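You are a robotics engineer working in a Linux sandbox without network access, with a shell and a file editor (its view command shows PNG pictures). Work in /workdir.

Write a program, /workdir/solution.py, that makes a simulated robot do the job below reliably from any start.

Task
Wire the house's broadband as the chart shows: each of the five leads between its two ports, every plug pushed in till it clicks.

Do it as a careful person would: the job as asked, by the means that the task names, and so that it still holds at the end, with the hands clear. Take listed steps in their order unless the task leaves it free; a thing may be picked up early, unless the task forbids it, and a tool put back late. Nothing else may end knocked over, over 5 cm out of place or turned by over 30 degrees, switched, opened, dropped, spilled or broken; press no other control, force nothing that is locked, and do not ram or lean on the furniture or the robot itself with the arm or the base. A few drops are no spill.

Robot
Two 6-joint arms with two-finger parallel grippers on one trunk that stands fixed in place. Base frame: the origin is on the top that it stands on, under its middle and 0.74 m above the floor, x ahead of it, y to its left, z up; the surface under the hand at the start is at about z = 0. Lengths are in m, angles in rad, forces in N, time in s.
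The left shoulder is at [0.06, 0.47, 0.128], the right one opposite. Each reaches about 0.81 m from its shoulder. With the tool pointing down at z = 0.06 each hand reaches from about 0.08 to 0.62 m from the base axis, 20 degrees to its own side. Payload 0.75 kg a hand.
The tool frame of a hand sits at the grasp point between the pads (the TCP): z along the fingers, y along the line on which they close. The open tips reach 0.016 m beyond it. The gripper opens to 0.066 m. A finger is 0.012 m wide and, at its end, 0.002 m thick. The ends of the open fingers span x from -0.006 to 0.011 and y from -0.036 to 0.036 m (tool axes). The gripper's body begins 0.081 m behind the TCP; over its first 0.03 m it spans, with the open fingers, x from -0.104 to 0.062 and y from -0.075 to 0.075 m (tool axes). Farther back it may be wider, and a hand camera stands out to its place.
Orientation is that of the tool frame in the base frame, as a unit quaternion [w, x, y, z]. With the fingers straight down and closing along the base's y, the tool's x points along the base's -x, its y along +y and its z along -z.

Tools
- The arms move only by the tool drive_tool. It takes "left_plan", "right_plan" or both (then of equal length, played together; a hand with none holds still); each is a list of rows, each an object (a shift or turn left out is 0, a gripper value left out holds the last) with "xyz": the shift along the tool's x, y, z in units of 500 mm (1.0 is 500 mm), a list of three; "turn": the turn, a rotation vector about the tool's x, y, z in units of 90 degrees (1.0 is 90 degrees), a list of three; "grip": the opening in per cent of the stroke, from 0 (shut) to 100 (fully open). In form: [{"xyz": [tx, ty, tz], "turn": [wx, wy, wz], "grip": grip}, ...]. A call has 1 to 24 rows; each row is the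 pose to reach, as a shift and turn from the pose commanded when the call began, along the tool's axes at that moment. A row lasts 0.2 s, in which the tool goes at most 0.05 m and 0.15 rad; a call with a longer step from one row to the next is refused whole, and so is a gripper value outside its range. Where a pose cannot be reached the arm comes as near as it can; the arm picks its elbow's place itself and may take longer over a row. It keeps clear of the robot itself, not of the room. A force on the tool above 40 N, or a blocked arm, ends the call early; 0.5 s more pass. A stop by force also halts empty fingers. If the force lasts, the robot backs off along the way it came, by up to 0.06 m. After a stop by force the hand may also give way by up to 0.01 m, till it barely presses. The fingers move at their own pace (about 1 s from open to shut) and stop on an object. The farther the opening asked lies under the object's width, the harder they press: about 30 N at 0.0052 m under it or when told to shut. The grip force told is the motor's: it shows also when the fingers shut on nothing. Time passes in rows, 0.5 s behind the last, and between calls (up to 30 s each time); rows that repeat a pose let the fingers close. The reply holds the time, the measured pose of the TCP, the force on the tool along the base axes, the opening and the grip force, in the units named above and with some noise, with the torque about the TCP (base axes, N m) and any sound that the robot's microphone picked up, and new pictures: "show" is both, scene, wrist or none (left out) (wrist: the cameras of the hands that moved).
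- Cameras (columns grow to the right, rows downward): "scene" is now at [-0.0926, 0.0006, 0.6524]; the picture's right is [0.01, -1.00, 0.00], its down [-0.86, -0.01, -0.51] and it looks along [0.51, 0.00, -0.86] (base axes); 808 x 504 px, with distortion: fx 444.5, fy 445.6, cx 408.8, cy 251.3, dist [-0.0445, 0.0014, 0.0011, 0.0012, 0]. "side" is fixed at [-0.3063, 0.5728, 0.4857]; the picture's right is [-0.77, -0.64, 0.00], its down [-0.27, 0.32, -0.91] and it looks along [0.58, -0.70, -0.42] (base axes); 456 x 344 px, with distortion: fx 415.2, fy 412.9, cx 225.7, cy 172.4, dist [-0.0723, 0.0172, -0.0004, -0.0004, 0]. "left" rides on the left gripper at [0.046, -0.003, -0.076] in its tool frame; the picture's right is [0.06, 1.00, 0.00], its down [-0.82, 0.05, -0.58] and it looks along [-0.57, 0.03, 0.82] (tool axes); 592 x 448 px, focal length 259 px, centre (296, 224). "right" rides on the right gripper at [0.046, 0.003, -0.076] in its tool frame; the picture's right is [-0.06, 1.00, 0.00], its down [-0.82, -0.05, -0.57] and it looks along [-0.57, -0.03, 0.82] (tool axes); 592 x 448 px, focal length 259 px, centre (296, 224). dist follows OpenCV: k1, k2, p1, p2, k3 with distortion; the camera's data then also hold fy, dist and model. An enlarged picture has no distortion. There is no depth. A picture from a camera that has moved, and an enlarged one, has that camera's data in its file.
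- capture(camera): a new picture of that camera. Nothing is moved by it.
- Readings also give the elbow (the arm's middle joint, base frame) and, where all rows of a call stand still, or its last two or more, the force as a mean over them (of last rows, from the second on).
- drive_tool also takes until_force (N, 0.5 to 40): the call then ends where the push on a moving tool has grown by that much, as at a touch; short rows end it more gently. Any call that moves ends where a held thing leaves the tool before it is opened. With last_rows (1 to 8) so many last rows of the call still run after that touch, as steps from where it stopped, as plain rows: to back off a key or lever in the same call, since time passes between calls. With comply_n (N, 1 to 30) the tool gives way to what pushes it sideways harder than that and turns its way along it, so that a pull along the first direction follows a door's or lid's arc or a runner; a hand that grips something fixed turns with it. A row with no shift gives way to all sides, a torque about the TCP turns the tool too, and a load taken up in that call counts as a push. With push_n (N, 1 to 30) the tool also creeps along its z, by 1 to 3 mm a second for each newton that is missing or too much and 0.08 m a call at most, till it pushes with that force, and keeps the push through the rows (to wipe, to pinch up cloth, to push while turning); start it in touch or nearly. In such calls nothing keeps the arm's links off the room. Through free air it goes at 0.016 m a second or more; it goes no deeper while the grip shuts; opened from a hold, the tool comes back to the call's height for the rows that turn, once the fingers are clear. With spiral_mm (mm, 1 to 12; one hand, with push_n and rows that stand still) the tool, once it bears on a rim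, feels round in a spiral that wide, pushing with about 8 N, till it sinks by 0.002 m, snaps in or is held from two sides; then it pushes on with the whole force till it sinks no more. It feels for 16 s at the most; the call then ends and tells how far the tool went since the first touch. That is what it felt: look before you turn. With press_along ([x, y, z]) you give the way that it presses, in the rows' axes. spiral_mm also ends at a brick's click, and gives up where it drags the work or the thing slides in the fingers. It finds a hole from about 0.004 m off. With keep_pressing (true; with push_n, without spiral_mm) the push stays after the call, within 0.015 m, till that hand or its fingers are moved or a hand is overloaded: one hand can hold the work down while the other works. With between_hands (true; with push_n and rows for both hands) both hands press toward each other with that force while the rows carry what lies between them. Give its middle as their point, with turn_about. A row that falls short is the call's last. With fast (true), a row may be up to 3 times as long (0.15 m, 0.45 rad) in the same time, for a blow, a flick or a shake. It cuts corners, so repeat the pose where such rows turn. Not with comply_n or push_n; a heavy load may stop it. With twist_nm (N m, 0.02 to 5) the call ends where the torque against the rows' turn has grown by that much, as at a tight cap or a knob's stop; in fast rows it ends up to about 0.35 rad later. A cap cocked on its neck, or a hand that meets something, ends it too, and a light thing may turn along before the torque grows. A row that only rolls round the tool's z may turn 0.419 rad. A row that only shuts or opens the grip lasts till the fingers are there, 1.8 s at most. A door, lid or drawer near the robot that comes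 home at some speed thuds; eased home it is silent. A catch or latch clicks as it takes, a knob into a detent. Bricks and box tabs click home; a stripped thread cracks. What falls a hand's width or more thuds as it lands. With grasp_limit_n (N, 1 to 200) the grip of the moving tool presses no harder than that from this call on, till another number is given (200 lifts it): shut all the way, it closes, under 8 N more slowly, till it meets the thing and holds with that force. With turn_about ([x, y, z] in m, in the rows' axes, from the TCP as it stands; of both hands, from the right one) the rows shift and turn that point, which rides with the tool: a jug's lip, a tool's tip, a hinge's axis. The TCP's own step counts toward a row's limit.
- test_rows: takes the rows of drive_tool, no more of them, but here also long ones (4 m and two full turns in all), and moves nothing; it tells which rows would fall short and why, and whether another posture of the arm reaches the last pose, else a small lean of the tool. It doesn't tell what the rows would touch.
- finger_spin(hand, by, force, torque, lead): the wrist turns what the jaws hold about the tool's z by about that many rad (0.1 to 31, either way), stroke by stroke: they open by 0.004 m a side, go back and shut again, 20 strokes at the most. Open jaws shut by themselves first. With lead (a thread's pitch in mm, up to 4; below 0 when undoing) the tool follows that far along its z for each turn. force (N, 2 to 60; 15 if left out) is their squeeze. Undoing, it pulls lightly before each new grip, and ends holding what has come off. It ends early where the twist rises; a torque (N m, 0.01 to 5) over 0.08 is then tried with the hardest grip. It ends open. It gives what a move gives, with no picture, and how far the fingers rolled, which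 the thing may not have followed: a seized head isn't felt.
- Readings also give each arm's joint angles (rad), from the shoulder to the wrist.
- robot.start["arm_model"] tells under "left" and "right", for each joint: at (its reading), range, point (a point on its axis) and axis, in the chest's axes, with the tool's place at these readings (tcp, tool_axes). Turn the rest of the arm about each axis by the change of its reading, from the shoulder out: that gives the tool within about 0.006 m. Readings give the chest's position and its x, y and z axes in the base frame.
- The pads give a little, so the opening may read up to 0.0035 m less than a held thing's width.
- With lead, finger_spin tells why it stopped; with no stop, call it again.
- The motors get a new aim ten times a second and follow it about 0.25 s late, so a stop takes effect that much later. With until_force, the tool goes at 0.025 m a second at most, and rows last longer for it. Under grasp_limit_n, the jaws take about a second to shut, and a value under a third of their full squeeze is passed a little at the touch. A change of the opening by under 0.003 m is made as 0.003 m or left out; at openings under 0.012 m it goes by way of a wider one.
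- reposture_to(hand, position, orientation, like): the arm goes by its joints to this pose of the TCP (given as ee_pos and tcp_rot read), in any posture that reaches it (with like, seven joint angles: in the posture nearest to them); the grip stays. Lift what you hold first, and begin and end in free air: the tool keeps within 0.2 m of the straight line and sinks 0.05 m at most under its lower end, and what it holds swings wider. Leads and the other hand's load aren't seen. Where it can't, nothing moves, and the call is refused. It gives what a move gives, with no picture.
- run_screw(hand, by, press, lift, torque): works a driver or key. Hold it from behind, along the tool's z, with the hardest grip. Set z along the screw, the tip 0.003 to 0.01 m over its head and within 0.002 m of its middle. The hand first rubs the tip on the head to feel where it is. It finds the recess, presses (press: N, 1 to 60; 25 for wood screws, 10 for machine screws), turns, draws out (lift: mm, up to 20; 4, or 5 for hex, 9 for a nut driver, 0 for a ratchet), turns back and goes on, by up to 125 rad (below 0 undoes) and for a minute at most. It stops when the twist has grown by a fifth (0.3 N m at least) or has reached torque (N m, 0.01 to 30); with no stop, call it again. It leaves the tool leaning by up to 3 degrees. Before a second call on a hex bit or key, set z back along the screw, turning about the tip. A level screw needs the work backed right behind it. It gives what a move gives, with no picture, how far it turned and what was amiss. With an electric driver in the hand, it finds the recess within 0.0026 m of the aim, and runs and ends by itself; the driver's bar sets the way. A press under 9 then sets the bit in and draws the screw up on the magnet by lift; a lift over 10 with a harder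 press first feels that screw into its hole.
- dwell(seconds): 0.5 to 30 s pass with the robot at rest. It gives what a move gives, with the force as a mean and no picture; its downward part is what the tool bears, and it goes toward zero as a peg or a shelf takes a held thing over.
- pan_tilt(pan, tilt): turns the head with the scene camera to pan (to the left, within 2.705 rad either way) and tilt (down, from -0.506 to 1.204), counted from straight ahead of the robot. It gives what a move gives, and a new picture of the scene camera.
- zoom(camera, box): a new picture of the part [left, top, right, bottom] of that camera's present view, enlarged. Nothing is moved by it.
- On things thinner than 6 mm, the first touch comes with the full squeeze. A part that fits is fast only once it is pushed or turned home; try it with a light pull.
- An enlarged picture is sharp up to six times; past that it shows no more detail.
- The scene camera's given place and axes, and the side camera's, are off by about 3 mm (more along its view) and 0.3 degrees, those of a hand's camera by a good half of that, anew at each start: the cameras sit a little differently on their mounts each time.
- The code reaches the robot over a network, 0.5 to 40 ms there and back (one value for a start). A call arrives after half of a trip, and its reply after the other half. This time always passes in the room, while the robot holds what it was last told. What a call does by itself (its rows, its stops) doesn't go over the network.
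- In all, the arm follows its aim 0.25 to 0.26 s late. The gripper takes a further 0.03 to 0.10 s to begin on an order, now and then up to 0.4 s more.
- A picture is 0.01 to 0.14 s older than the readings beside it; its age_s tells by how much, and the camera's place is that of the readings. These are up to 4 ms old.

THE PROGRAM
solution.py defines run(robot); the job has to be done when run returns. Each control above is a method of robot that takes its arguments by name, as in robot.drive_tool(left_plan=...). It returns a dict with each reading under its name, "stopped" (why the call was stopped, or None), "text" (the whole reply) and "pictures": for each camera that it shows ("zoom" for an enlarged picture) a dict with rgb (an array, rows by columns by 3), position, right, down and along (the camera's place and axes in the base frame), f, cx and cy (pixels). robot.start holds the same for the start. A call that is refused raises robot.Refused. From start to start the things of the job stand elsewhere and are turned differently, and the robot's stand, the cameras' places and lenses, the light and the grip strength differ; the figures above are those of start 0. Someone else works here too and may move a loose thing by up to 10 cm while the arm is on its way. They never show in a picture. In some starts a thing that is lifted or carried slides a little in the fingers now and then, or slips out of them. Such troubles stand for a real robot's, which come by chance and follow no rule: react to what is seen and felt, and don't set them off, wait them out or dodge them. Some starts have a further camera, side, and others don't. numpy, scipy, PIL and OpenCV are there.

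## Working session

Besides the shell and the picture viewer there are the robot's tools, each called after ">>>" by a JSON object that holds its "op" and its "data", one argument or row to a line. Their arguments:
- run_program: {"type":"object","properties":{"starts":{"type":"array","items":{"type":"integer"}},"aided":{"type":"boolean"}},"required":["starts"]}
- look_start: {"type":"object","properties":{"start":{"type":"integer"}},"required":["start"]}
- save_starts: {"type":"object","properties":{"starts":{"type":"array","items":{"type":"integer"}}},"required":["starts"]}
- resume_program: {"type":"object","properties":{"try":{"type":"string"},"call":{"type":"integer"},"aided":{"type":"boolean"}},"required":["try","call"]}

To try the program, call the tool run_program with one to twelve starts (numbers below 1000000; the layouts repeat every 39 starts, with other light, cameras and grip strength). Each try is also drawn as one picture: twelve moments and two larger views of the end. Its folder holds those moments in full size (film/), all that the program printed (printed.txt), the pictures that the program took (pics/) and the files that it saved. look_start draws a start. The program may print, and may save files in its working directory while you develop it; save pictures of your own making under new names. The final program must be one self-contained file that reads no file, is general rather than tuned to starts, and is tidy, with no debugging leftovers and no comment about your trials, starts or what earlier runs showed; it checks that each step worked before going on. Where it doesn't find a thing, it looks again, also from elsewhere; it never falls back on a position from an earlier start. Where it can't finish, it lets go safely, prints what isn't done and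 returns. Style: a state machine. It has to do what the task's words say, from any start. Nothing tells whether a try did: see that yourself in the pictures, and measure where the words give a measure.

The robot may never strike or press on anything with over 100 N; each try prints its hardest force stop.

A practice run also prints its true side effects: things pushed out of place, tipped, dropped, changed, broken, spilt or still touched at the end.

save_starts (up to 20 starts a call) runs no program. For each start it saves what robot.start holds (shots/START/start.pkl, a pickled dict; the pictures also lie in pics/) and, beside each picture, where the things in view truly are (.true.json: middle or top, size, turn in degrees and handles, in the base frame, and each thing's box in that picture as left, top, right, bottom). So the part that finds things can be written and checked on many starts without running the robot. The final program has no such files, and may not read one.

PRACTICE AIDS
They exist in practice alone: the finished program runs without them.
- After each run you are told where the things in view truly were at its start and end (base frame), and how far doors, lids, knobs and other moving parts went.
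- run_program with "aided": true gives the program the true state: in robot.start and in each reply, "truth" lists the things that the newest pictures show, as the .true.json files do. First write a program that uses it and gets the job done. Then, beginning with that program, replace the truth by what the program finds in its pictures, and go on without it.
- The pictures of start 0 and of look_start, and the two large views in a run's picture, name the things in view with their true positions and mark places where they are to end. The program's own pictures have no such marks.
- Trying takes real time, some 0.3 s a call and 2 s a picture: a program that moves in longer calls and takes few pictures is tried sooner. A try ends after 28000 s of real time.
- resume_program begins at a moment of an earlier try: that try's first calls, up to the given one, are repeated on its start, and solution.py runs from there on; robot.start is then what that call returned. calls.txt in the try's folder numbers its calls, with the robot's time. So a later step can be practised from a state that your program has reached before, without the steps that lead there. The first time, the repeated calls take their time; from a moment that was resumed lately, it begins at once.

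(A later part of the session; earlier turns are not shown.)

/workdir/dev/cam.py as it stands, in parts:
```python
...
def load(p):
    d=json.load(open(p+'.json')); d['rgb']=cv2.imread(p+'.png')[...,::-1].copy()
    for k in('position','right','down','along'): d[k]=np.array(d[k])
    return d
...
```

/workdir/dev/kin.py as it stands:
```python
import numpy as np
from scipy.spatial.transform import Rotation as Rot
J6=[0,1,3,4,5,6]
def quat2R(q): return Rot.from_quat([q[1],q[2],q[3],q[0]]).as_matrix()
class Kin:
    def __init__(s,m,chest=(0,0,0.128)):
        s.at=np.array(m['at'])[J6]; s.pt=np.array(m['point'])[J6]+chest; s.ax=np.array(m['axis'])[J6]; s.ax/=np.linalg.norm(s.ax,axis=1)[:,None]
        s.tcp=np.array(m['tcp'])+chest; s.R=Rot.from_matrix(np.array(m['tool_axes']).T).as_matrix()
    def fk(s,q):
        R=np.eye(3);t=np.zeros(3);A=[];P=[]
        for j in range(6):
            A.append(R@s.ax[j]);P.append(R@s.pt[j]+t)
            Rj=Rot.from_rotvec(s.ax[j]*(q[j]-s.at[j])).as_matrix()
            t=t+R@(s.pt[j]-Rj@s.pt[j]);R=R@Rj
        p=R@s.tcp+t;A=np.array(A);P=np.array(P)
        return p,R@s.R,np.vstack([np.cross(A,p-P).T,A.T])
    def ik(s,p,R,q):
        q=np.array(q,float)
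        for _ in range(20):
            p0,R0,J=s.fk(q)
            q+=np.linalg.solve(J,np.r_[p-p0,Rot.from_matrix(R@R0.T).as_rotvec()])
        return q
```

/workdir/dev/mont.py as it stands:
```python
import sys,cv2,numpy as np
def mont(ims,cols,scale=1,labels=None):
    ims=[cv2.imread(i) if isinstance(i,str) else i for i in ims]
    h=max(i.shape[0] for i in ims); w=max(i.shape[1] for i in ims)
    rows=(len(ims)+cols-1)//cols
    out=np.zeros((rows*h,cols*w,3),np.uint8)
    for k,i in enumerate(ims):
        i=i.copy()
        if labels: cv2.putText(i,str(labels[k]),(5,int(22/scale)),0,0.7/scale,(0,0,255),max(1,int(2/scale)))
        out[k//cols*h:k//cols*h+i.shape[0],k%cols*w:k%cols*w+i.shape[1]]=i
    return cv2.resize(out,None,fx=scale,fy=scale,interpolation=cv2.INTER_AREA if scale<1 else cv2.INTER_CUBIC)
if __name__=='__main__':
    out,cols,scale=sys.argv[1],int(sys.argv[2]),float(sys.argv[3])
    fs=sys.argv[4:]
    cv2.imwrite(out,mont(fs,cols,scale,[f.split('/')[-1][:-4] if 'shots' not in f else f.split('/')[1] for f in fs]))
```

View /workdir/dev/v/a.png

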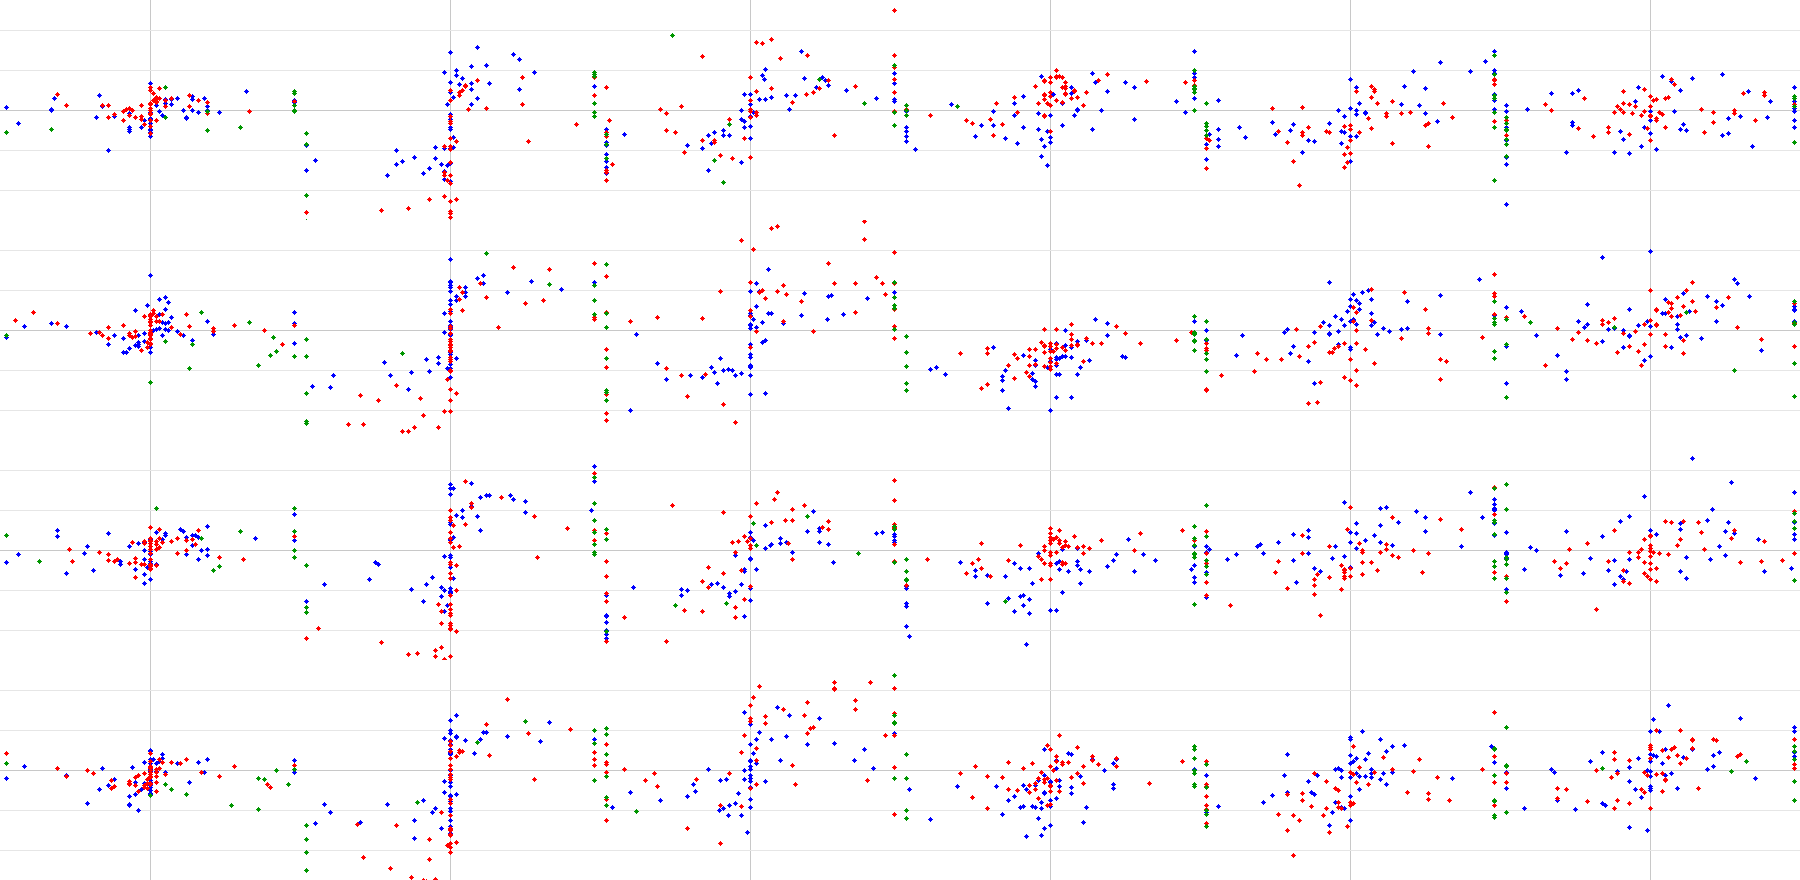

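```bash
cd /workdir/dev; cat > an2.py <<'E'
from kin import *
import pickle,sys,cv2
np.set_printoptions(precision=2,suppress=True,linewidth=170)
for run in ('006_start0','006_start6'):
    am,log=pickle.load(open(f'../runs/{run}/log.pkl','rb'))
    for side in('right',):
        K=Kin(am[side]);E=[];T=[];F=[];X=[];Js=[]
        for s,p,R,r in log:
            if s!=side: continue
            q=np.array(r[side+'_joint angles'])[J6]
            pm,Rm,J=K.fk(q)
            x=np.r_[p-r[side+'_ee_pos'],Rot.from_matrix(R@quat2R(r[side+'_tcp_rot']).T).as_rotvec()]
            E.append(np.linalg.solve(J,x));X.append(x);Js.append(J)
            F.append(np.r_[r[side+'_wrist_force'],r[side+'_wrist_torque']]);T.append(J.T@F[-1])
        E,T,F,X=map(np.array,(E,T,F,X))
        for sl in(slice(0,51),slice(51,102)):
            A=np.c_[E[sl],np.ones(51)]
            c,*_=np.linalg.lstsq(A,T[sl],rcond=None)
            print(run,'tau=');print(c.T, (T[sl]-A@c).std(0))
        if run[-1]=='0':
            for i in range(3,22): print((X[i]*1000),(E[i]*1000),F[i])
E
python3 an2.py
```

```text
006_start0 tau=
[[ -51.18  -11.75   14.52   -1.67    6.79    0.87   -0.04]
 [  23.93  -43.83  -53.82   -2.61   -7.43   -3.42    0.01]
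 [  55.93   15.24 -122.8    13.04  -24.04   10.26   -0.05]
 [  -3.23   -1.22   -9.26  -12.01   -1.08   -9.58   -0.04]
 [  27.93   26.95  -47.26   12.57  -19.71    7.87   -0.01]
 [   2.64    0.46    2.37   -9.83   -0.05   -8.7    -0.02]] [0.2  0.22 0.4  0.07 0.18 0.03]
006_start0 tau=
[[ -6.56 -23.12  25.46 -11.33  27.84 -40.24  -0.07]
 [-29.67 -14.2  -49.91  15.5  -17.15  56.69   0.13]
 [-64.7   61.53 -68.67  54.25 -53.86 115.13   0.54]
 [-12.89   2.45  -3.82  -6.1    0.37   0.87   0.11]
 [-37.4   60.63 -40.7   28.85 -50.95  63.22   0.4 ]
 [ -0.33  -0.33  -0.17  -5.75   0.19  -3.4    0.01]] [0.36 0.46 0.8  0.11 0.5  0.02]
[-1.05 -0.8   0.61  2.44 -0.55  5.45] [-1.41 -6.77  6.89  2.87 -4.83 -7.43] [ 1.8   2.6   0.1  -0.1   0.09 -0.09]
[ 1.    0.8   0.76  2.21 -4.43  4.94] [-0.37 -0.48 -1.02 -2.19 -4.48 -2.62] [-0.3  -1.4  -0.3   0.1  -0.07  0.07]
[ -1.15  -1.46   3.08  -0.4  -10.39   4.95] [  2.31 -14.26  10.22 -11.63  -1.99   5.39] [ 3.6   2.1  -2.4   0.2  -0.07  0.02]
[  3.63   0.83   3.82   1.76 -10.87   3.28] [-2.79 -2.01 -9.28 -5.84  1.22 -3.46] [-1.   -0.8  -1.8   0.09 -0.04  0.05]
[  1.79   2.41   6.48  11.9  -14.71  -0.35] [  2.43 -11.67  -5.83  -3.55   0.19   5.15] [ 1.1   0.1  -2.9   0.09 -0.1   0.08]
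[ 1.38  2.53  0.3   5.76 -1.97  2.19] [ 0.7   4.46 -6.54  2.74 -4.16 -1.55] [-2.   -1.8  -0.6   0.06 -0.13  0.1 ]
[-0.07  0.72  2.65  8.69 -7.14 -0.01] [ 0.67 -8.35  2.91  0.26 -5.37  2.52] [ 3.7   2.7  -0.8  -0.08  0.02  0.01]
[  0.03  -0.34   1.84   6.13 -12.51   3.87] [  0.23  -9.71   9.61 -10.27 -12.81   6.88] [ 3.7   3.7  -1.   -0.08  0.12 -0.08]
[ 1.58  1.25 -1.14 -5.11  1.7   6.76] [-0.06  8.86 -8.26  0.32  1.86 -8.41] [-2.2  -1.6  -0.7   0.16 -0.02 -0.02]
[  1.    -1.12   6.5    0.   -13.1    1.56] [ -0.13 -14.73  -0.94  -8.44   6.46   0.33] [ 2.7   1.4  -2.6   0.18 -0.03 -0.02]
[-0.2   0.24 -3.8  -3.8   4.87  7.24] [-0.61  7.78  2.66  0.4  -7.12 -5.69] [-0.2  -0.1   1.8  -0.09  0.14 -0.12]
[ 0.8   1.63  1.3  -4.29  7.53 -0.21] [  0.97   6.27 -15.81   9.54  16.24 -10.71] [-3.3  -3.   -0.4   0.03 -0.08  0.1 ]
[ 0.13 -0.69  2.5   5.88 -1.93  1.22] [-3.46 -8.14  1.9   5.48 -1.64 -7.49] [ 2.5   2.8  -0.3  -0.17  0.05 -0.03]
[ 0.82 -1.41  5.5   6.11 -9.99  1.65] [ -4.01 -15.9    1.93  -0.12   0.6   -6.38] [ 2.9   3.6  -0.6  -0.11  0.06 -0.01]
[ 0.17 -1.48  4.2  -2.16 -8.7   2.23] [  0.07 -11.93   1.56  -6.99   5.75  -0.67] [ 3.4   3.9  -1.7   0.2  -0.05  0.01]
[  1.78  -0.87   3.21   9.09 -11.34   7.56] [ -6.53 -11.24   5.06  -1.35 -12.52  -9.56] [ 2.8   3.2  -0.2  -0.06  0.11 -0.13]
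[ 2.9   1.31  0.85  6.33 -4.77 -3.26] [-3.22  4.45 -7.56 -0.14 -4.54  1.97] [-2.3  -2.4   0.7  -0.09  0.02  0.  ]
[ 0.94 -1.79 -3.79 -7.92  1.36 -0.59] [-3.12  8.61  3.42 -8.69 -4.95  4.25] [ 0.2   0.3   2.3  -0.08  0.1  -0.09]
[ 1.49 -1.08 -2.27 -2.66  5.73  0.07] [-6.55  7.53 -2.67  5.18 -1.82 -9.59] [-1.2   0.8   0.9  -0.13  0.05 -0.08]
006_start6 tau=
[[ -18.03  -14.79   10.12   -2.95    7.76   10.59    0.03]
 [  -8.87  -47.79  -63.23  -16.46   -8.16    0.63   -0.14]
 [ -20.19   23.29 -101.43    0.44  -12.93    3.42   -0.49]
 [  -6.59   -2.5   -11.61   -7.78    0.37   -1.02   -0.09]
 [  -3.33   31.89  -34.62   12.35  -15.77    3.71   -0.16]
 [   2.36   -0.49   -0.7    -4.32   -0.8    -3.24   -0.02]] [0.2  0.19 0.5  0.07 0.26 0.03]
006_start6 tau=
[[  -4.93  -29.15   30.27  -18.44   38.22  -18.05   -0.06]
 [  11.34  -17.87  -62.1    48.21  -51.38   30.11   -0.05]
 [ -23.88   59.45  -95.68   83.94 -101.42   64.28    0.18]
 [  -4.21   -0.68  -10.73    1.4    -7.8     6.09   -0.  ]
 [ -17.61   60.27  -54.31   45.26  -69.74   33.79    0.17]
 [   1.34   -0.35   -1.16   -4.03   -1.18   -1.07   -0.01]] [0.35 0.42 0.74 0.13 0.47 0.02]
```

```bash
cd /workdir/dev; cat > an2.py <<'E'
from kin import *
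import pickle,sys,cv2
np.set_printoptions(precision=2,suppress=True,linewidth=170)
for run in ('006_start0',):
    am,log=pickle.load(open(f'../runs/{run}/log.pkl','rb'))
    for side in('right',):
        K=Kin(am[side]);E=[];T=[];F=[];X=[];Js=[];Q=[]
        for s,p,R,r in log:
            if s!=side: continue
            q=np.array(r[side+'_joint angles'])[J6]
            pm,Rm,J=K.fk(q)
            x=np.r_[p-r[side+'_ee_pos'],Rot.from_matrix(R@quat2R(r[side+'_tcp_rot']).T).as_rotvec()]
            E.append(np.linalg.solve(J,x));X.append(x);Js.append(J);Q.append(q)
            F.append(np.r_[r[side+'_wrist_force'],r[side+'_wrist_torque']]);T.append(J.T@F[-1])
        E,T,F,X,Q=map(np.array,(E,T,F,X,Q))
        for sl in(slice(0,51),slice(51,102)):
            A=np.c_[F[sl],np.ones(51)]
            c,*_=np.linalg.lstsq(A,E[sl]*1000,rcond=None)
            print(c.T, (E[sl]*1000-A@c).std(0))
            print('sv',np.linalg.svd(Js[sl.start])[1]);print(Js[sl.start].T)
        for i in range(3,22): print(((Q[i]-Q[i-1])*1000),(E[i]*1000).round(0),T[i])
E
python3 an2.py
```

```text
[[  1.99  -2.13  -0.3   10.74  33.27  23.87  -1.21]
 [ -1.29  -1.54   3.96   3.66 -25.95 -24.91   0.83]
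 [  2.76   0.26   1.87   1.08   1.89   1.65  -1.14]
 [ -1.73   1.67   0.37 -39.08 -45.39  26.7   -0.01]
 [ -0.92   0.6   -0.31  17.92  -5.25  31.25  -0.5 ]
 [  3.13  -2.72  -0.11  13.08  56.48  34.62  -3.29]] [2.44 3.16 3.54 4.61 4.84 5.31]
sv [1.8  1.6  0.81 0.24 0.2  0.16]
[[-0.22  0.33  0.    0.    0.    1.  ]
 [-0.04 -0.04 -0.39 -0.67  0.74  0.  ]
 [-0.26 -0.24 -0.31 -0.67  0.74 -0.  ]
 [-0.1   0.06 -0.05  0.61  0.55 -0.56]
 [-0.09 -0.17 -0.04 -0.79  0.5  -0.36]
 [ 0.   -0.    0.    0.42 -0.   -0.91]]
[[  1.55  -0.64   0.26   6.3    6.36   1.33   0.65]
 [ -3.04  -0.63   5.32   6.73  10.95   3.89  -7.43]
 [  1.23   0.7    0.45  -8.59  49.38  62.85   0.99]
 [ -1.29   0.55   0.02 -23.97 -35.92  22.91   3.25]
 [ -0.    -0.04   1.46  36.37 -39.04 -34.23  -3.44]
 [  1.71  -0.7   -0.3    0.89   5.92   9.71  -0.65]] [2.35 5.41 7.16 2.8  4.8  3.54]
sv [1.83 1.51 1.   0.37 0.32 0.11]
[[-0.47  0.33  0.    0.    0.    1.  ]
 [-0.03 -0.05 -0.57 -0.89  0.47  0.  ]
 [-0.12 -0.22 -0.33 -0.89  0.47  0.  ]
 [-0.16  0.06 -0.07  0.45  0.86 -0.24]
 [-0.06 -0.19 -0.03 -0.85  0.34 -0.4 ]
 [ 0.   -0.    0.    0.43 -0.   -0.9 ]]
[  4.   1.  18. -12. -12.  10.] [-1. -7.  7.  3. -5. -7.] [ 0.37 -0.11 -1.    0.01 -0.46  0.04]
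[3. 0. 1. 8. 0. 0.] [-0. -0. -1. -2. -4. -3.] [-0.32  0.08  0.39 -0.06  0.14 -0.02]
[ 5. -3.  4. -1.  5.  7.] [  2. -14.  10. -12.  -2.   5.] [-0.09  0.47 -0.93 -0.06 -0.8   0.06]
[  0.   0. -16.  -4.  17. -26.] [-3. -2. -9. -6.  1. -3.] [ 0.01  0.69  0.91  0.14  0.18 -0.01]
[ 18.  -5. -12.  14.  25.   4.] [  2. -12.  -6.  -4.   0.   5.] [-0.14  0.94  0.44 -0.02 -0.16 -0.03]
[  0.   0. -52.  19.  29.  -2.] [ 1.  4. -7.  3. -4. -2.] [-0.02  0.22  0.96  0.03  0.37 -0.07]
[-60.  -5.  -2.  42.   0. -59.] [ 1. -8.  3.  0. -5.  3.] [ 0.12  0.19 -1.22 -0.18 -0.73 -0.04]
[  -7.  -18.   91.   -3. -110.   24.] [  0. -10.  10. -10. -13.   7.] [ 0.35  0.22 -1.4   0.01 -0.78  0.04]
[  23.   56. -114.  -33.   84.   -3.] [-0.  9. -8.  0.  2. -8.] [-0.07  0.3   1.02  0.24  0.39  0.09]
[ -7.  -9.  -3. -11.  25. -41.] [ -0. -15.  -1.  -8.   6.   0.] [-0.13  0.79 -0.31  0.06 -0.54  0.09]
[ 19.  -2.  15. -78. -14. 117.] [-1.  8.  3.  0. -7. -6.] [-0.11 -0.56 -0.33 -0.    0.16  0.06]
[  2.  13. -52.  64.  66. -62.] [  1.   6. -16.  10.  16. -11.] [-0.19  0.26  1.51  0.08  0.75 -0.07]
[ 0.  1. 12.  7. -7.  0.] [-3. -8.  2.  5. -2. -7.] [ 0.37  0.11 -1.   -0.11 -0.55 -0.04]
[ -7. -82. 108.   4. -44.  34.] [ -4. -16.   2.  -0.   1.  -6.] [ 0.56  0.15 -1.24 -0.05 -0.75 -0.04]
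[ 11. -12.  13.  -9.  18.  11.] [  0. -12.   2.  -7.   6.  -1.] [ 0.55  0.25 -1.4   0.09 -1.12  0.07]
[  0.  -2.   7.  -4. -16.  -7.] [ -7. -11.   5.  -1. -13. -10.] [ 0.31  0.02 -1.26  0.03 -0.66  0.09]
[  0.   7. -21.   9.  -2.  -5.] [-3.  4. -8. -0. -5.  2.] [-0.29 -0.06  0.97 -0.01  0.68 -0.04]
[ -2.   2.   3.  -3. -20.  10.] [-3.  9.  3. -9. -5.  4.] [-0.04 -0.78 -0.72 -0.06 -0.02  0.05]
[ 0.  4.  0.  1. -4. -9.] [ -7.   8.  -3.   5.  -2. -10.] [ 0.44 -0.21 -0.04  0.12  0.09  0.02]
```

```bash
cd /workdir; P=runs/006_start6/pics; ls $P/*.png | wc -l;  python3 dev/mont.py dev/v/a.png 4 0.7 $(ls $P/*right.png | sed -n '2p;3p;4p;9p') $(ls $P/*left.png | sed -n '2p;3p;7p;9p') $(ls $P/*zoom.png | sed -n '1p;3p;7p;13p')
```

```text
53
```

View /workdir/dev/v/a.png

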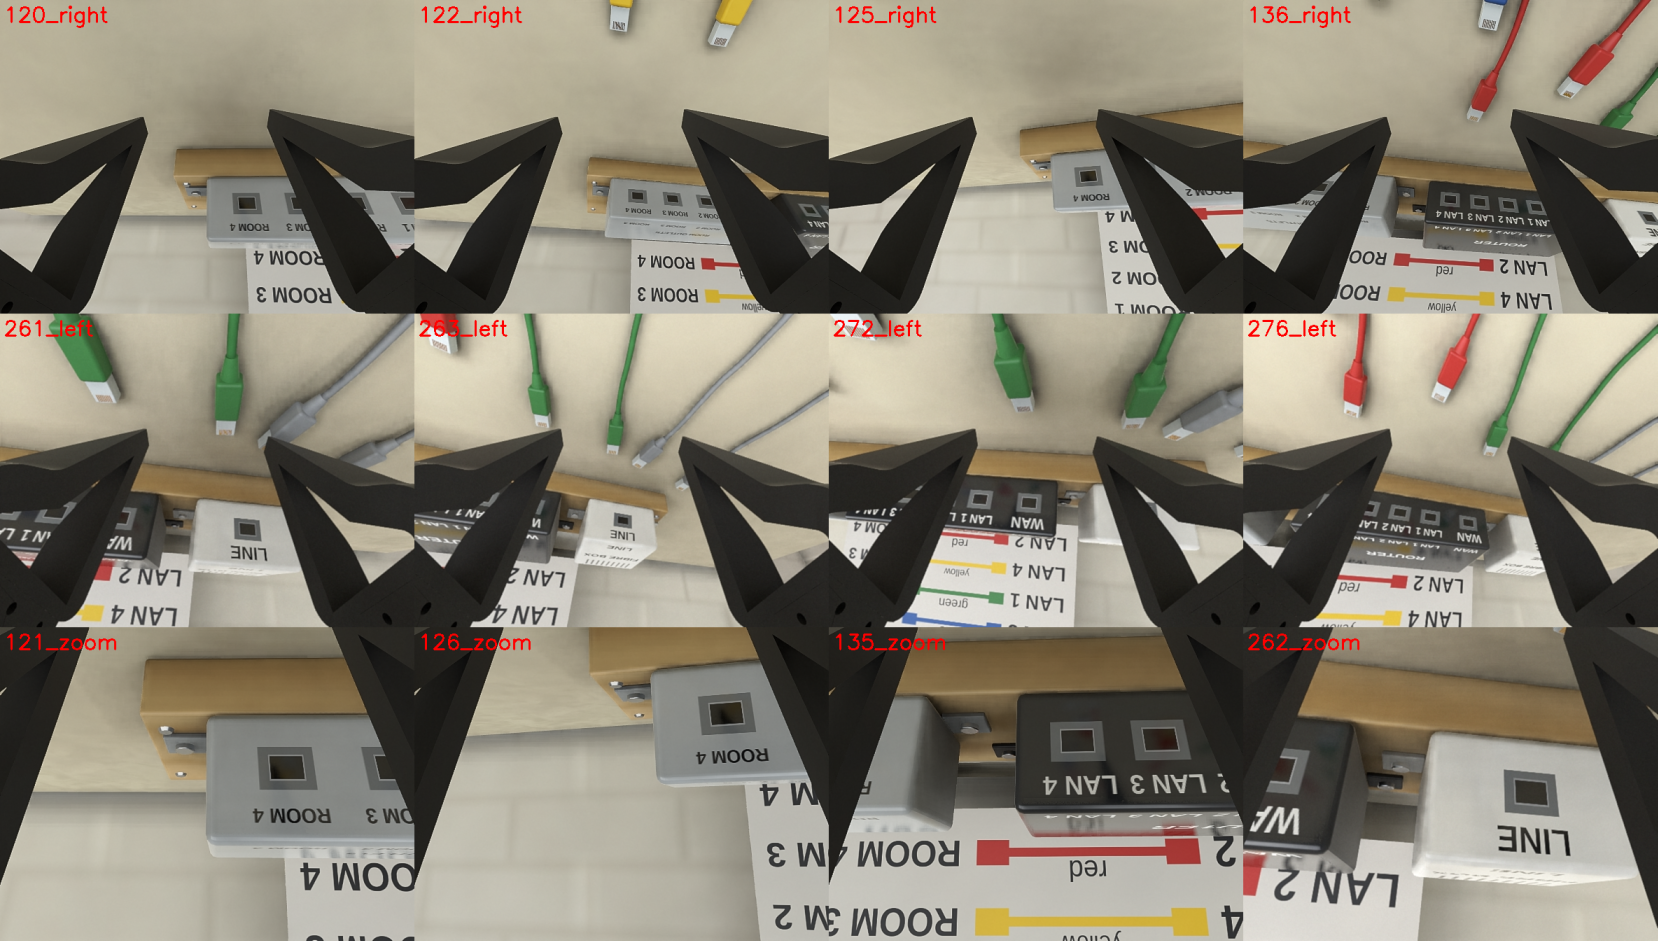

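```bash
mkdir -p /workdir/src; cd /workdir/src; cat > a_geom.py <<'E'
import itertools
import re

import cv2
import numpy as np
from scipy import ndimage
from scipy.spatial import cKDTree
from scipy.spatial.transform import Rotation

MM = 0.001
DEG = np.pi / 180


# ------------------------------------------------------------------ geometry

def rot(vector):
    return Rotation.from_rotvec(vector).as_matrix()


def rotvec(matrix):
    return Rotation.from_matrix(matrix).as_rotvec()


def pose(position=(0, 0, 0), turn=(0, 0, 0)):
    """A 4 x 4 pose from a position and a rotation vector or matrix."""
    T = np.eye(4)
    T[:3, :3] = turn if np.ndim(turn) == 2 else rot(turn)
    T[:3, 3] = position
    return T


def flat_pose(x, y, z, yaw):
    return pose((x, y, z), (0, 0, yaw))


def inv(T):
    return pose(-T[:3, :3].T @ T[:3, 3], T[:3, :3].T)


def move(T, points):
    return np.asarray(points) @ T[:3, :3].T + T[:3, 3]


def difference(A, B):
    """Shift and turn that take pose A to pose B, along the axes of A."""
    D = inv(A) @ B
    return np.r_[D[:3, 3], rotvec(D[:3, :3])]


def stepped(T, step):
    return T @ pose(step[:3], step[3:])


def yaw_of(T):
    return np.arctan2(T[1, 0], T[0, 0])


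def wrap(angle):
    return (angle + np.pi) % (2 * np.pi) - np.pi


def unit(v):
    return v / np.maximum(np.linalg.norm(v, axis=-1, keepdims=True), 1e-12)


def norm(v):
    return np.linalg.norm(v, axis=-1)


def grid(*axes):
    return np.stack(np.meshgrid(*axes, indexing="ij"), -1).reshape(-1, len(axes))


def blur(image, sigma):
    return cv2.GaussianBlur(np.asarray(image, np.float32), (0, 0), sigma)


class View:
    """A picture without distortion, and the pose that is read for its camera."""

    def __init__(self, picture):
        self.rgb = np.asarray(picture["rgb"], np.float32)[..., :3]
        self.height, self.width = self.rgb.shape[:2]
        self.f = float(picture["f"])
        self.centre = np.array([picture["cx"], picture["cy"]], float) - 0.5
        axes = np.array([picture["right"], picture["down"], picture["along"]], float).T
        self.T = pose(picture["position"], rot(rotvec(axes)))

    def pixels(self, points):
        """Where points, given in the camera's frame, fall in the picture."""
        return self.f * points[..., :2] / np.maximum(points[..., 2:], 1e-3) + self.centre

    def inside(self, pixels, margin=1):
        u, v = pixels[..., 0], pixels[..., 1]
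        return (u >= margin) & (u <= self.width - 1 - margin) & (v >= margin) & (v <= self.height - 1 - margin)


def sample(image, pixels):
    """Bilinear samples of an image at an array of (column, row) places."""
    flat = np.asarray(pixels, np.float32).reshape(-1, 2)
    padded = np.zeros((-(-len(flat) // 1024) * 1024, 2), np.float32)
    padded[:len(flat)] = flat
    out = cv2.remap(image, padded.reshape(-1, 1024, 2), None, cv2.INTER_LINEAR, borderMode=cv2.BORDER_REPLICATE)
    return out.reshape((-1,) + image.shape[2:])[:len(flat)].reshape(pixels.shape[:-1] + image.shape[2:])


# -------------------------------------------------------------- edge fitting

class Edges:
    """Points on a model's edges: place, direction, the side that counts as outward, the step in
    brightness expected that way (0: any change of colour), how far to search at most, and a tag."""

    def __init__(self):
        self.parts = []

    def line(self, start, end, outward, count, step=0, reach=1.0, tag=0):
        start, end = np.array(start, float), np.array(end, float)
        places = start + (end - start) * ((np.arange(count) + 0.5) / count)[:, None]
        self.parts.append(np.c_[places, np.tile(np.r_[unit(end - start), outward, step, reach, tag], (count, 1))])

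    def table(self):
        return np.vstack(self.parts) if self.parts else np.zeros((0, 12))


def find_edges(view, T, table, reach, hidden=None):
    """Looks across each model edge for the picture's edge. Gives the image normals, the places found,
    which points could be looked at and which of them showed an edge."""
    points = move(T, table[:, :3])
    pixels = view.pixels(points)
    along = unit(view.pixels(move(T, table[:, :3] + 1e-4 * table[:, 3:6])) - pixels)
    normal = along[:, ::-1] * [1, -1]
    outward = view.pixels(move(T, table[:, :3] + 1e-4 * table[:, 6:9])) - pixels
    normal *= np.where((normal * outward).sum(1) < 0, -1, 1)[:, None]
    limit = np.maximum(np.minimum(reach, table[:, 10]) * view.f / points[:, 2].clip(0.02), 1.6)
    half = int(min(limit.max(), 40)) + 3
    offsets = np.arange(-half, half + 1.0)
    lines = pixels[:, None] + offsets[:, None] * normal[:, None]
    profile = sum(sample(view.rgb, lines + k * along[:, None]) for k in (-1.2, 0, 1.2)) / 3
    slope = ndimage.gaussian_filter1d(profile, 0.8, axis=1, order=1)
    strength = np.where(table[:, 9:10] == 0, norm(slope) / np.sqrt(3), slope.mean(2) * table[:, 9:10])
    peak = np.zeros(strength.shape, bool)
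    peak[:, 1:-1] = (strength[:, 1:-1] >= strength[:, :-2]) & (strength[:, 1:-1] > strength[:, 2:])
    peak &= (np.abs(offsets) <= limit[:, None]) & (strength > 1.5)
    merit = np.where(peak, np.sqrt(strength.clip(0)) * np.exp(-0.7 * (offsets / limit[:, None]) ** 2), 0)
    best = merit.argmax(1).clip(1, len(offsets) - 2)
    rows = np.arange(len(table))
    a, b, c = (strength[rows, best + k] for k in (-1, 0, 1))
    shift = offsets[best] + (0.5 * (a - c) / np.minimum(a - 2 * b + c, -1e-6)).clip(-1, 1)
    visible = view.inside(pixels, 3) & (points[:, 2] > 0.02)
    if hidden is not None:
        visible &= sample(hidden, pixels) < 0.5
    return normal, pixels + shift[:, None] * normal, visible, visible & (merit[rows, best] > 0)


class Fit:
    """A model's pose in the camera's frame, and how well the picture bears it out."""

    def __init__(self, T, table, visible, agree, information):
        self.T, self.table, self.visible, self.agree, self.information = T, table, visible, agree, information

    def share(self, *tags):
        """The share of the visible edge points, of these tags or of all, that lie on edges."""
        chosen = self.visible & (np.isin(self.table[:, 11], tags) if tags else True)
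        return (self.agree & chosen).sum() / max(chosen.sum(), 6)

    def count(self, *tags):
        return int((self.agree & np.isin(self.table[:, 11], tags)).sum())


def fit_edges(view, T, model, prior, reaches, hidden=None):
    """Moves the pose T (model to camera) till the edges of model(T) lie on the picture's.
    prior is (pose, spread or covariance of its six coordinates); reaches are search widths in m."""
    mean, spread = prior
    belief = np.linalg.inv(spread) if np.ndim(spread) == 2 else np.diag(1 / np.square(spread))
    for reach in reaches:
        table = model(T)
        normal, found, visible, seen = find_edges(view, T, table, reach, hidden)
        tolerance = max(0.4 * reach * view.f / max(T[2, 3], 0.03), 0.7)
        for _ in range(4):
            points = move(T, table[:, :3])
            error = ((found - view.pixels(points)) * normal).sum(1)
            pull = np.c_[normal, -(normal * points[:, :2]).sum(1) / points[:, 2]] * view.f / points[:, 2:]
            pull = pull @ T[:3, :3]
            J = np.c_[pull, np.cross(table[:, :3], pull)]
            weight = seen / (1 + (error / tolerance) ** 2) ** 2 / (2 * tolerance) ** 2
            information = J.T @ (J * weight[:, None])
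            T = stepped(T, np.linalg.solve(information + belief, J.T @ (weight * error) + belief @ difference(T, mean)))
    error = ((found - view.pixels(move(T, table[:, :3]))) * normal).sum(1)
    return Fit(T, table, visible, seen & (np.abs(error) < 1.5 * tolerance), information)
E
cat > ../dev/vis.py <<'E'
import sys,json,glob,os,pickle
sys.path.insert(0,'/workdir/dev')
import numpy as np,cv2
from mont import mont
np.set_printoptions(precision=2,suppress=True,linewidth=170)
def loadpic(p):
    p=p[:-4] if p.endswith('.png') else p
    d=json.load(open(p+'.json')); d['rgb']=cv2.imread(p+'.png')[...,::-1].copy(); return d
def src(*names):
    g={}
    for f in sorted(glob.glob('/workdir/src/*.py')):
        if not names or any(n in f for n in names): exec(compile(open(f).read(),f,'exec'),g)
    return g
def draw(view,fit,scale=1,im=None):
    if im is None:
        im=np.ascontiguousarray(view.rgb[...,::-1].astype(np.uint8))
        if scale!=1: im=cv2.resize(im,None,fx=scale,fy=scale,interpolation=cv2.INTER_CUBIC)
    px=view.pixels(fit.table[:,:3]@fit.T[:3,:3].T+fit.T[:3,3])
    for p,v,a in zip(px,fit.visible,fit.agree):
        p=(p+.5)*scale-.5
        if abs(p).max()<5000: cv2.circle(im,(int(p[0]*8),int(p[1]*8)),10,(0,255,0) if a else (255,0,255) if v else (255,128,0),-1,cv2.LINE_AA,3)
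    return im
E
cat > ../dev/geo1.py <<'E'
from vis import *
globals().update(src('a_geom'))
from scipy.optimize import least_squares
# board frame: x into the face, y left, z up; origin LAN2 centre
names='LINE WAN L1 L2 L3 L4 R1 R2 R3 R4'.split()
Y=np.array([0.1963,0.0907,0.0426,0.0068,-0.0289,-0.0645,-0.1666,-0.2104,-0.2542,-0.298]);Y=(Y-Y[3])*35/35.7
def model(Y,dims,rings=(0,2)):
    e=Edges()
    for i,y in enumerate(Y):
        for k in rings:
            w,h=dims[k]/2
            st=(1,-1,-1 if 1<=i<=5 else 1)[k]
            for s in(-1,1):
                e.line((0,y+s*w,-h*.85),(0,y+s*w,h*.85),(0,s,0),6,st,1.,i*10+k*2)
                e.line((0,y-w*.85,s*h),(0,y+w*.85,s*h),(0,0,s),8,st,1.,i*10+k*2+1)
    return e.table()
dims=np.array([[13.3,9.7],[14.6,11],[22.6,17.3]])*MM
ims=[]
for name,T0 in(('006_zoom',0),('005_zoom',0)):
    v=View(loadpic('../runs/003_start0/pics/'+name))
    T=inv(v.T)@flat_pose(0.4426,0.0067,0.036,0)
    tab=model(Y,dims)
    f=fit_edges(v,T,lambda T:tab,(T,[.01,.01,.0001,.002,.002,.05]),[3*MM,2*MM,1*MM,.6*MM])
    print(v.T@f.T,f.share())
    for rings in((0,2),):
        tab=model(Y,dims,rings)
        n,found,vis,seen=find_edges(v,f.T,tab,1.2*MM)
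        # back-project
        Ti=inv(f.T); d=np.c_[(found-v.centre)/v.f,np.ones(len(found))]@Ti[:3,:3].T; P=Ti[:3,3]+d*(-Ti[0,3]/d[:,0])[:,None]
        for i in range(10):
            o=[]
            for k in rings:
                for ax in(0,1):
                    m=seen&(tab[:,11]==i*10+k*2+ax)
                    if m.sum()<8: continue
                    a=np.median(P[m&(tab[:,7+ax]>0),1+ax]);b=np.median(P[m&(tab[:,7+ax]<0),1+ax]);o+=[(a+b)/2,a-b]
            print(names[i],np.array(o)*1000)
    ims.append(draw(v,f,2))
cv2.imwrite('v/a.png',np.vstack([ims[0][650:950],ims[1][520:720]]))
E
cd ../dev; python3 geo1.py
```

```text
[[ 1.   -0.01  0.    0.44]
 [ 0.01  1.    0.    0.01]
 [-0.   -0.    1.    0.04]
 [ 0.    0.    0.    1.  ]] 0.8857142857142857
LINE []
WAN [82.17 13.3  -0.27  9.21 82.   22.6   0.18 17.75]
L1 [34.93 13.32 -0.37  9.16 34.87 22.71  0.18 17.74]
L2 [ 0.02 13.29 -0.3   9.17 -0.02 22.69  0.17 17.57]
L3 [-34.87  13.34  -0.35   9.18 -34.9   22.72   0.17  17.79]
L4 [-69.78  13.32  -0.34   9.17 -69.79  22.72   0.13  17.52]
R1 []
R2 []
R3 []
R4 []
[[ 1.   -0.   -0.    0.44]
 [ 0.    1.    0.    0.01]
 [ 0.   -0.    1.    0.04]
 [ 0.    0.    0.    1.  ]] 1.0
LINE [186.2   12.84  -0.58   8.56 186.01  22.7    0.17  17.52]
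WAN [82.31 13.02 -0.46  8.58 82.24 22.62 -0.2  17.55]
L1 [35.07 13.03 -0.43  8.79 35.06 22.61  0.21 17.31]
L2 [ 0.14 12.88 -0.48  8.75  0.07 22.67  0.45 17.75]
L3 [-34.69  12.83  -0.44   8.58 -34.81  22.67   0.25  17.58]
L4 [-69.65  12.88  -0.39   8.52 -69.74  22.61   0.05  17.54]
R1 [-170.17   12.91   -0.35    8.64 -170.02   22.58    0.5    17.78]
R2 [-213.25   12.82   -0.31    8.55 -213.11   22.62    0.28   17.77]
R3 [-256.28   12.8    -0.16    8.69 -256.09   22.55    0.13   17.76]
R4 [-299.33   12.79   -0.12    8.95 -299.08   22.66    0.14   17.77]
```

View /workdir/dev/v/a.png

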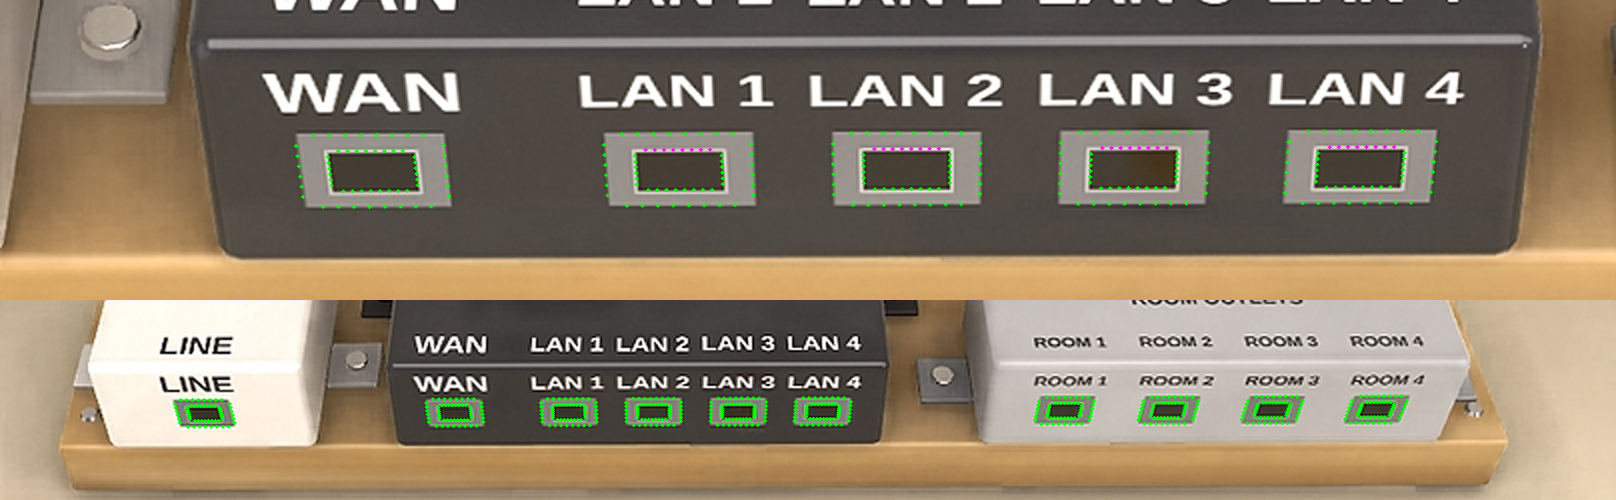

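```bash
cd /workdir/dev; cat > geo2.py <<'E'
from vis import *
globals().update(src('a_geom'))
from kin import *
am,log=pickle.load(open('../runs/006_start0/log.pkl','rb'))
P='../runs/006_start0/pics/'
for side in('right','left'):
    fs=sorted(glob.glob(P+f'*_{side}.png'))[1:]; ls=[l for l in log if l[0]==side][-12:]
    Ts=[inv(pose(l[3][side+'_ee_pos'],quat2R(l[3][side+'_tcp_rot'])))@View(loadpic(f)).T for f,l in zip(fs,ls)]
    t=np.mean([T[:3,3] for T in Ts],0); r=Rotation.from_matrix([T[:3,:3] for T in Ts]).mean()
    print(side,t.round(5).tolist(),r.as_rotvec().round(4).tolist())
    if side=='right': TC=pose(t,r.as_matrix())
def corner(v,a,b,w):
    ra=np.r_[(np.array(a)-v.centre)/v.f,1]@TC[:3,:3].T; rb=np.r_[(np.array(b)-v.centre)/v.f,1]@TC[:3,:3].T
    c=TC[:3,3]
    s=np.linalg.lstsq(np.c_[-ra,rb],[0,w,0],rcond=None)[0]
    print((c+ra*s[0])*1000,(c+rb*s[1])*1000)
v=View(loadpic('../runs/003_start0/pics/009_right'))
cv2.imwrite('v/a.png',np.hstack([cv2.resize(v.rgb[140:448,100:500,::-1]**.6*9,None,fx=2,fy=2),cv2.resize(View(loadpic('../runs/004_start0/pics/011_right')).rgb[140:448,100:500,::-1]**.6*9,None,fx=2,fy=2)]))
corner(v,(207,170),(381,160),.066);corner(v,(213,190),(378,182),.066);corner(v,(135,420),(465,410),.066)
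v=View(loadpic('../runs/003_start0/pics/012_zoom'))
corner(v,(32,48),(546,17),.066);corner(v,(50,116),(536,90),.066)
v=View(loadpic('../runs/004_start0/pics/009_zoom'))
corner(v,(187/.9,128/.9),(322/.9,118/.9),.0144);corner(v,(196/.9,211/.9),(323/.9,203/.9),.0144)
E
python3 geo2.py
```

```text
right [0.04668, 0.0036, -0.07726] [-0.4698, -0.4971, 1.5744]
left [0.04683, -0.00286, -0.07643] [-0.4909, -0.4611, 1.4598]
[  8.42 -32.52  15.8 ] [ 8.46 33.48 15.81]
[ -0.39 -32.46  16.19] [-0.72 33.54 16.03]
[-14.37 -32.75 -57.02] [-14.28  33.25 -56.73]
[  8.6  -32.78  16.16] [ 8.8  33.22 16.24]
[ -1.33 -32.85  16.14] [-1.35 33.15 16.13]
[ 8.31 -7.02 17.06] [ 8.54  7.38 17.15]
[-1.87 -7.14 17.65] [-1.75  7.26 17.7 ][ WARN:0@0.360] global loadsave.cpp:1063 imwrite_ Unsupported depth image for selected encoder is fallbacked to CV_8U.
```

View /workdir/dev/v/a.png

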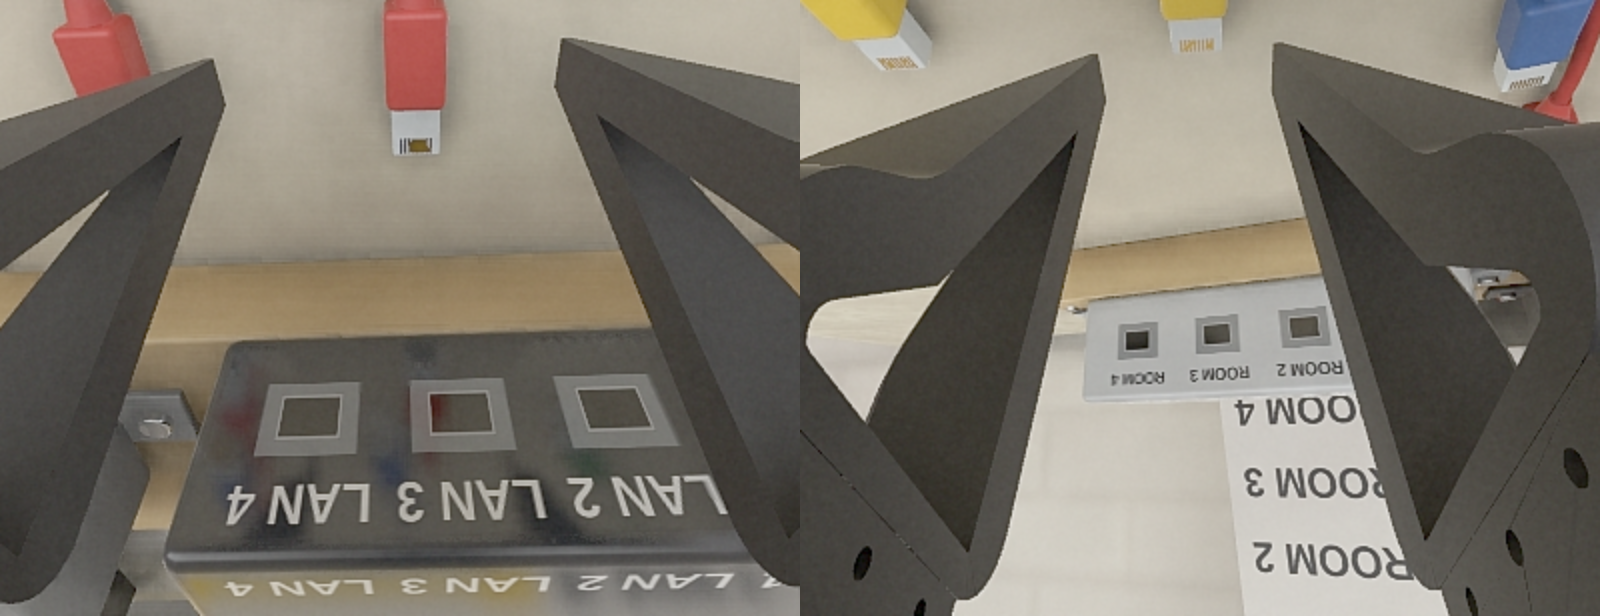

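```bash
cd /workdir/dev; cat > geo3.py <<'E'
from vis import *
globals().update(src('a_geom'))
from kin import *
Y=np.array([181.2,80,34,0,-34,-68,-165.7,-207.7,-249.7,-291.7])*MM
SIGN=np.array([1,-1,-1,-1,-1,-1,1,1,1,1])
def model():
    e=Edges()
    for i,y in enumerate(Y):
        for k,(w,h,x,st) in enumerate(((6.5*MM,4.5*MM,-.4*MM,1),(11*MM,8.5*MM,0,SIGN[i]))):
            for s in(-1,1):
                e.line((x,y+s*w,-h*.85),(x,y+s*w,h*.85),(0,s,0),6,st,3*MM,i*10+k*2)
                e.line((x,y-w*.85,s*h),(x,y+w*.85,s*h),(0,0,s),8,st,3*MM,i*10+k*2+1)
    return e.table()
TAB=model()
def fmask(v,TC,w):
    m=np.zeros((v.height,v.width),np.uint8)
    for s in(-1,1):
        P=np.array([[10,w*500-.5,16],[-2,w*500-.5,17],[-18,w*500-.5,-70],[-18,w*500+200,-70],[22,w*500+200,-40]])*MM*[1,s,1]
        cv2.fillPoly(m,[v.pixels(move(inv(TC),P)).round().astype(np.int32)],1)
    return m.astype(np.float32)
def coarse(v,T,hid):
    g=np.log(blur(v.rgb.mean(2),max(.7,.6*MM*v.f/.15))+8)
    d=np.array([[0,0],[3,0],[-3,0],[9,0],[-9,0],[0,6.7],[0,-6.7],[13.5,0],[-13.5,0],[0,-11]])*MM
    P=np.zeros((10,len(d),3));P[...,1:]=d;P[...,1]+=Y[:,None]
    best=(-9,)
    G=grid(np.arange(-10,10.1,.4),np.arange(-10,10.1,.4))*DEG
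    Rs=Rotation.from_rotvec(np.c_[G,0*G[:,0]]).as_matrix().astype(np.float32)
    Pc=move(T,P);keep=v.inside(v.pixels(Pc[:,0]),-0.15*v.f)
    for rz in np.arange(-6,6.1,3)*DEG:
      for dz in(-.012,0,.012):
        A=pose((0,0,dz),(0,0,rz));Q=move(A,Pc[keep]).astype(np.float32)
        px=v.pixels(np.einsum('nij,pkj->npki',Rs,Q))
        s=sample(g,px);ok=(v.inside(px)&(sample(hid,px)<.5)).all(2)
        hole=np.median(s[...,:3],2);ring=s[...,3:7]
        sc=(ring.min(2)-hole).clip(-.1,.5)+((s[...,7:]-np.median(ring,2)[...,None])*SIGN[keep][:,None]).min(2).clip(-.3,.3)-1.0*(ring.max(2)-ring.min(2)).clip(0,.5)
        tot=(sc*ok).sum(1);i=tot.argmax()
        if tot[i]>best[0]: best=(tot[i],pose((0,0,0),Rs[i].astype(float))@A@T)
    return best
if __name__=='__main__':
  out=[];ims=[]
  for run,B in(('006_start0',flat_pose(.429,.0067,.0524,0)),('006_start6',flat_pose(.492,.03,.0524,0))):
    am,log=pickle.load(open(f'../runs/{run}/log.pkl','rb'))
    P=f'../runs/{run}/pics/'
    for side in('right','left'):
        fs=sorted(glob.glob(P+f'*_{side}.png'))[1:]; ls=[l for l in log if l[0]==side][-12:]
        for f,l in zip(fs,ls):
            v=View(loadpic(f));Tt=pose(l[3][side+'_ee_pos'],quat2R(l[3][side+'_tcp_rot']));TC=inv(Tt)@v.T
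            hid=fmask(v,TC,.066)
            sc,T=coarse(v,inv(v.T)@B,hid)
            fit=fit_edges(v,T,lambda T:TAB,(T,[.02]*3+[.1]*3),[2.5*MM,2*MM,1.5*MM,1*MM,.7*MM],hid)
            n=int(os.path.basename(f)[:3]); z=View(loadpic(P+'%03d_zoom'%(n+1)))
            fz=fit_edges(z,fit.T,lambda T:TAB,(fit.T,np.linalg.inv(fit.information/4+np.eye(6)*100)),[1*MM,.6*MM,.4*MM],fmask(z,TC,.066))
            tt=B@inv(fz.T)@inv(TC)
            print(run,side,n,'%.2f'%sc,'%.2f %d'%(fit.share(),fit.agree.sum()),'%.2f'%fz.share(),(tt[:3,3]-Tt[:3,3])*1000,rotvec(tt[:3,:3]@Tt[:3,:3].T)/DEG,'d',difference(fit.T,fz.T)[3:]/DEG)
            out.append((run,side,np.array(l[3][side+'_joint angles'])[J6],v.T,fz.T,fz.information+fit.information/4,TC,l[3],fit.share()))
            im=draw(v,fit);im[hid>0]=im[hid>0]//2+np.uint8([60,0,0]);ims.append(im[150:420])
  pickle.dump(out,open('cal.pkl','wb'))
  cv2.imwrite('v/a.png',mont(ims[::2],4,.8))
E
time python3 geo3.py
```

```text
006_start0 right 121 1.30 1.00 112 1.00 [-5.12  1.02 -2.39] [ 0.18  0.03 -0.08] d [0.09 0.65 0.19]
006_start0 right 123 2.29 1.00 168 1.00 [-5.73  2.14 -1.95] [0.39 0.74 0.09] d [0.01 0.67 0.02]
006_start0 right 125 0.76 1.00 105 1.00 [-4.63  0.07 -2.29] [-0.15  0.12 -0.64] d [0.18 1.   0.65]Traceback (most recent call last):
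  File "/workdir/dev/geo3.py", line 51, in <module>
    n=int(os.path.basename(f)[:3]); z=View(loadpic(P+'%03d_zoom'%(n+1)))
                                           ~~~~~~~^^^^^^^^^^^^^^^^^^^^^
  File "/workdir/dev/vis.py", line 8, in loadpic
    d=json.load(open(p+'.json')); d['rgb']=cv2.imread(p+'.png')[...,::-1].copy(); return d
                ~~~~^^^^^^^^^^^
FileNotFoundError: [Errno 2] No such file or directory: '../runs/006_start0/pics/128_zoom.json'

real	0m0.969s
user	0m1.123s
sys	0m0.089s
```

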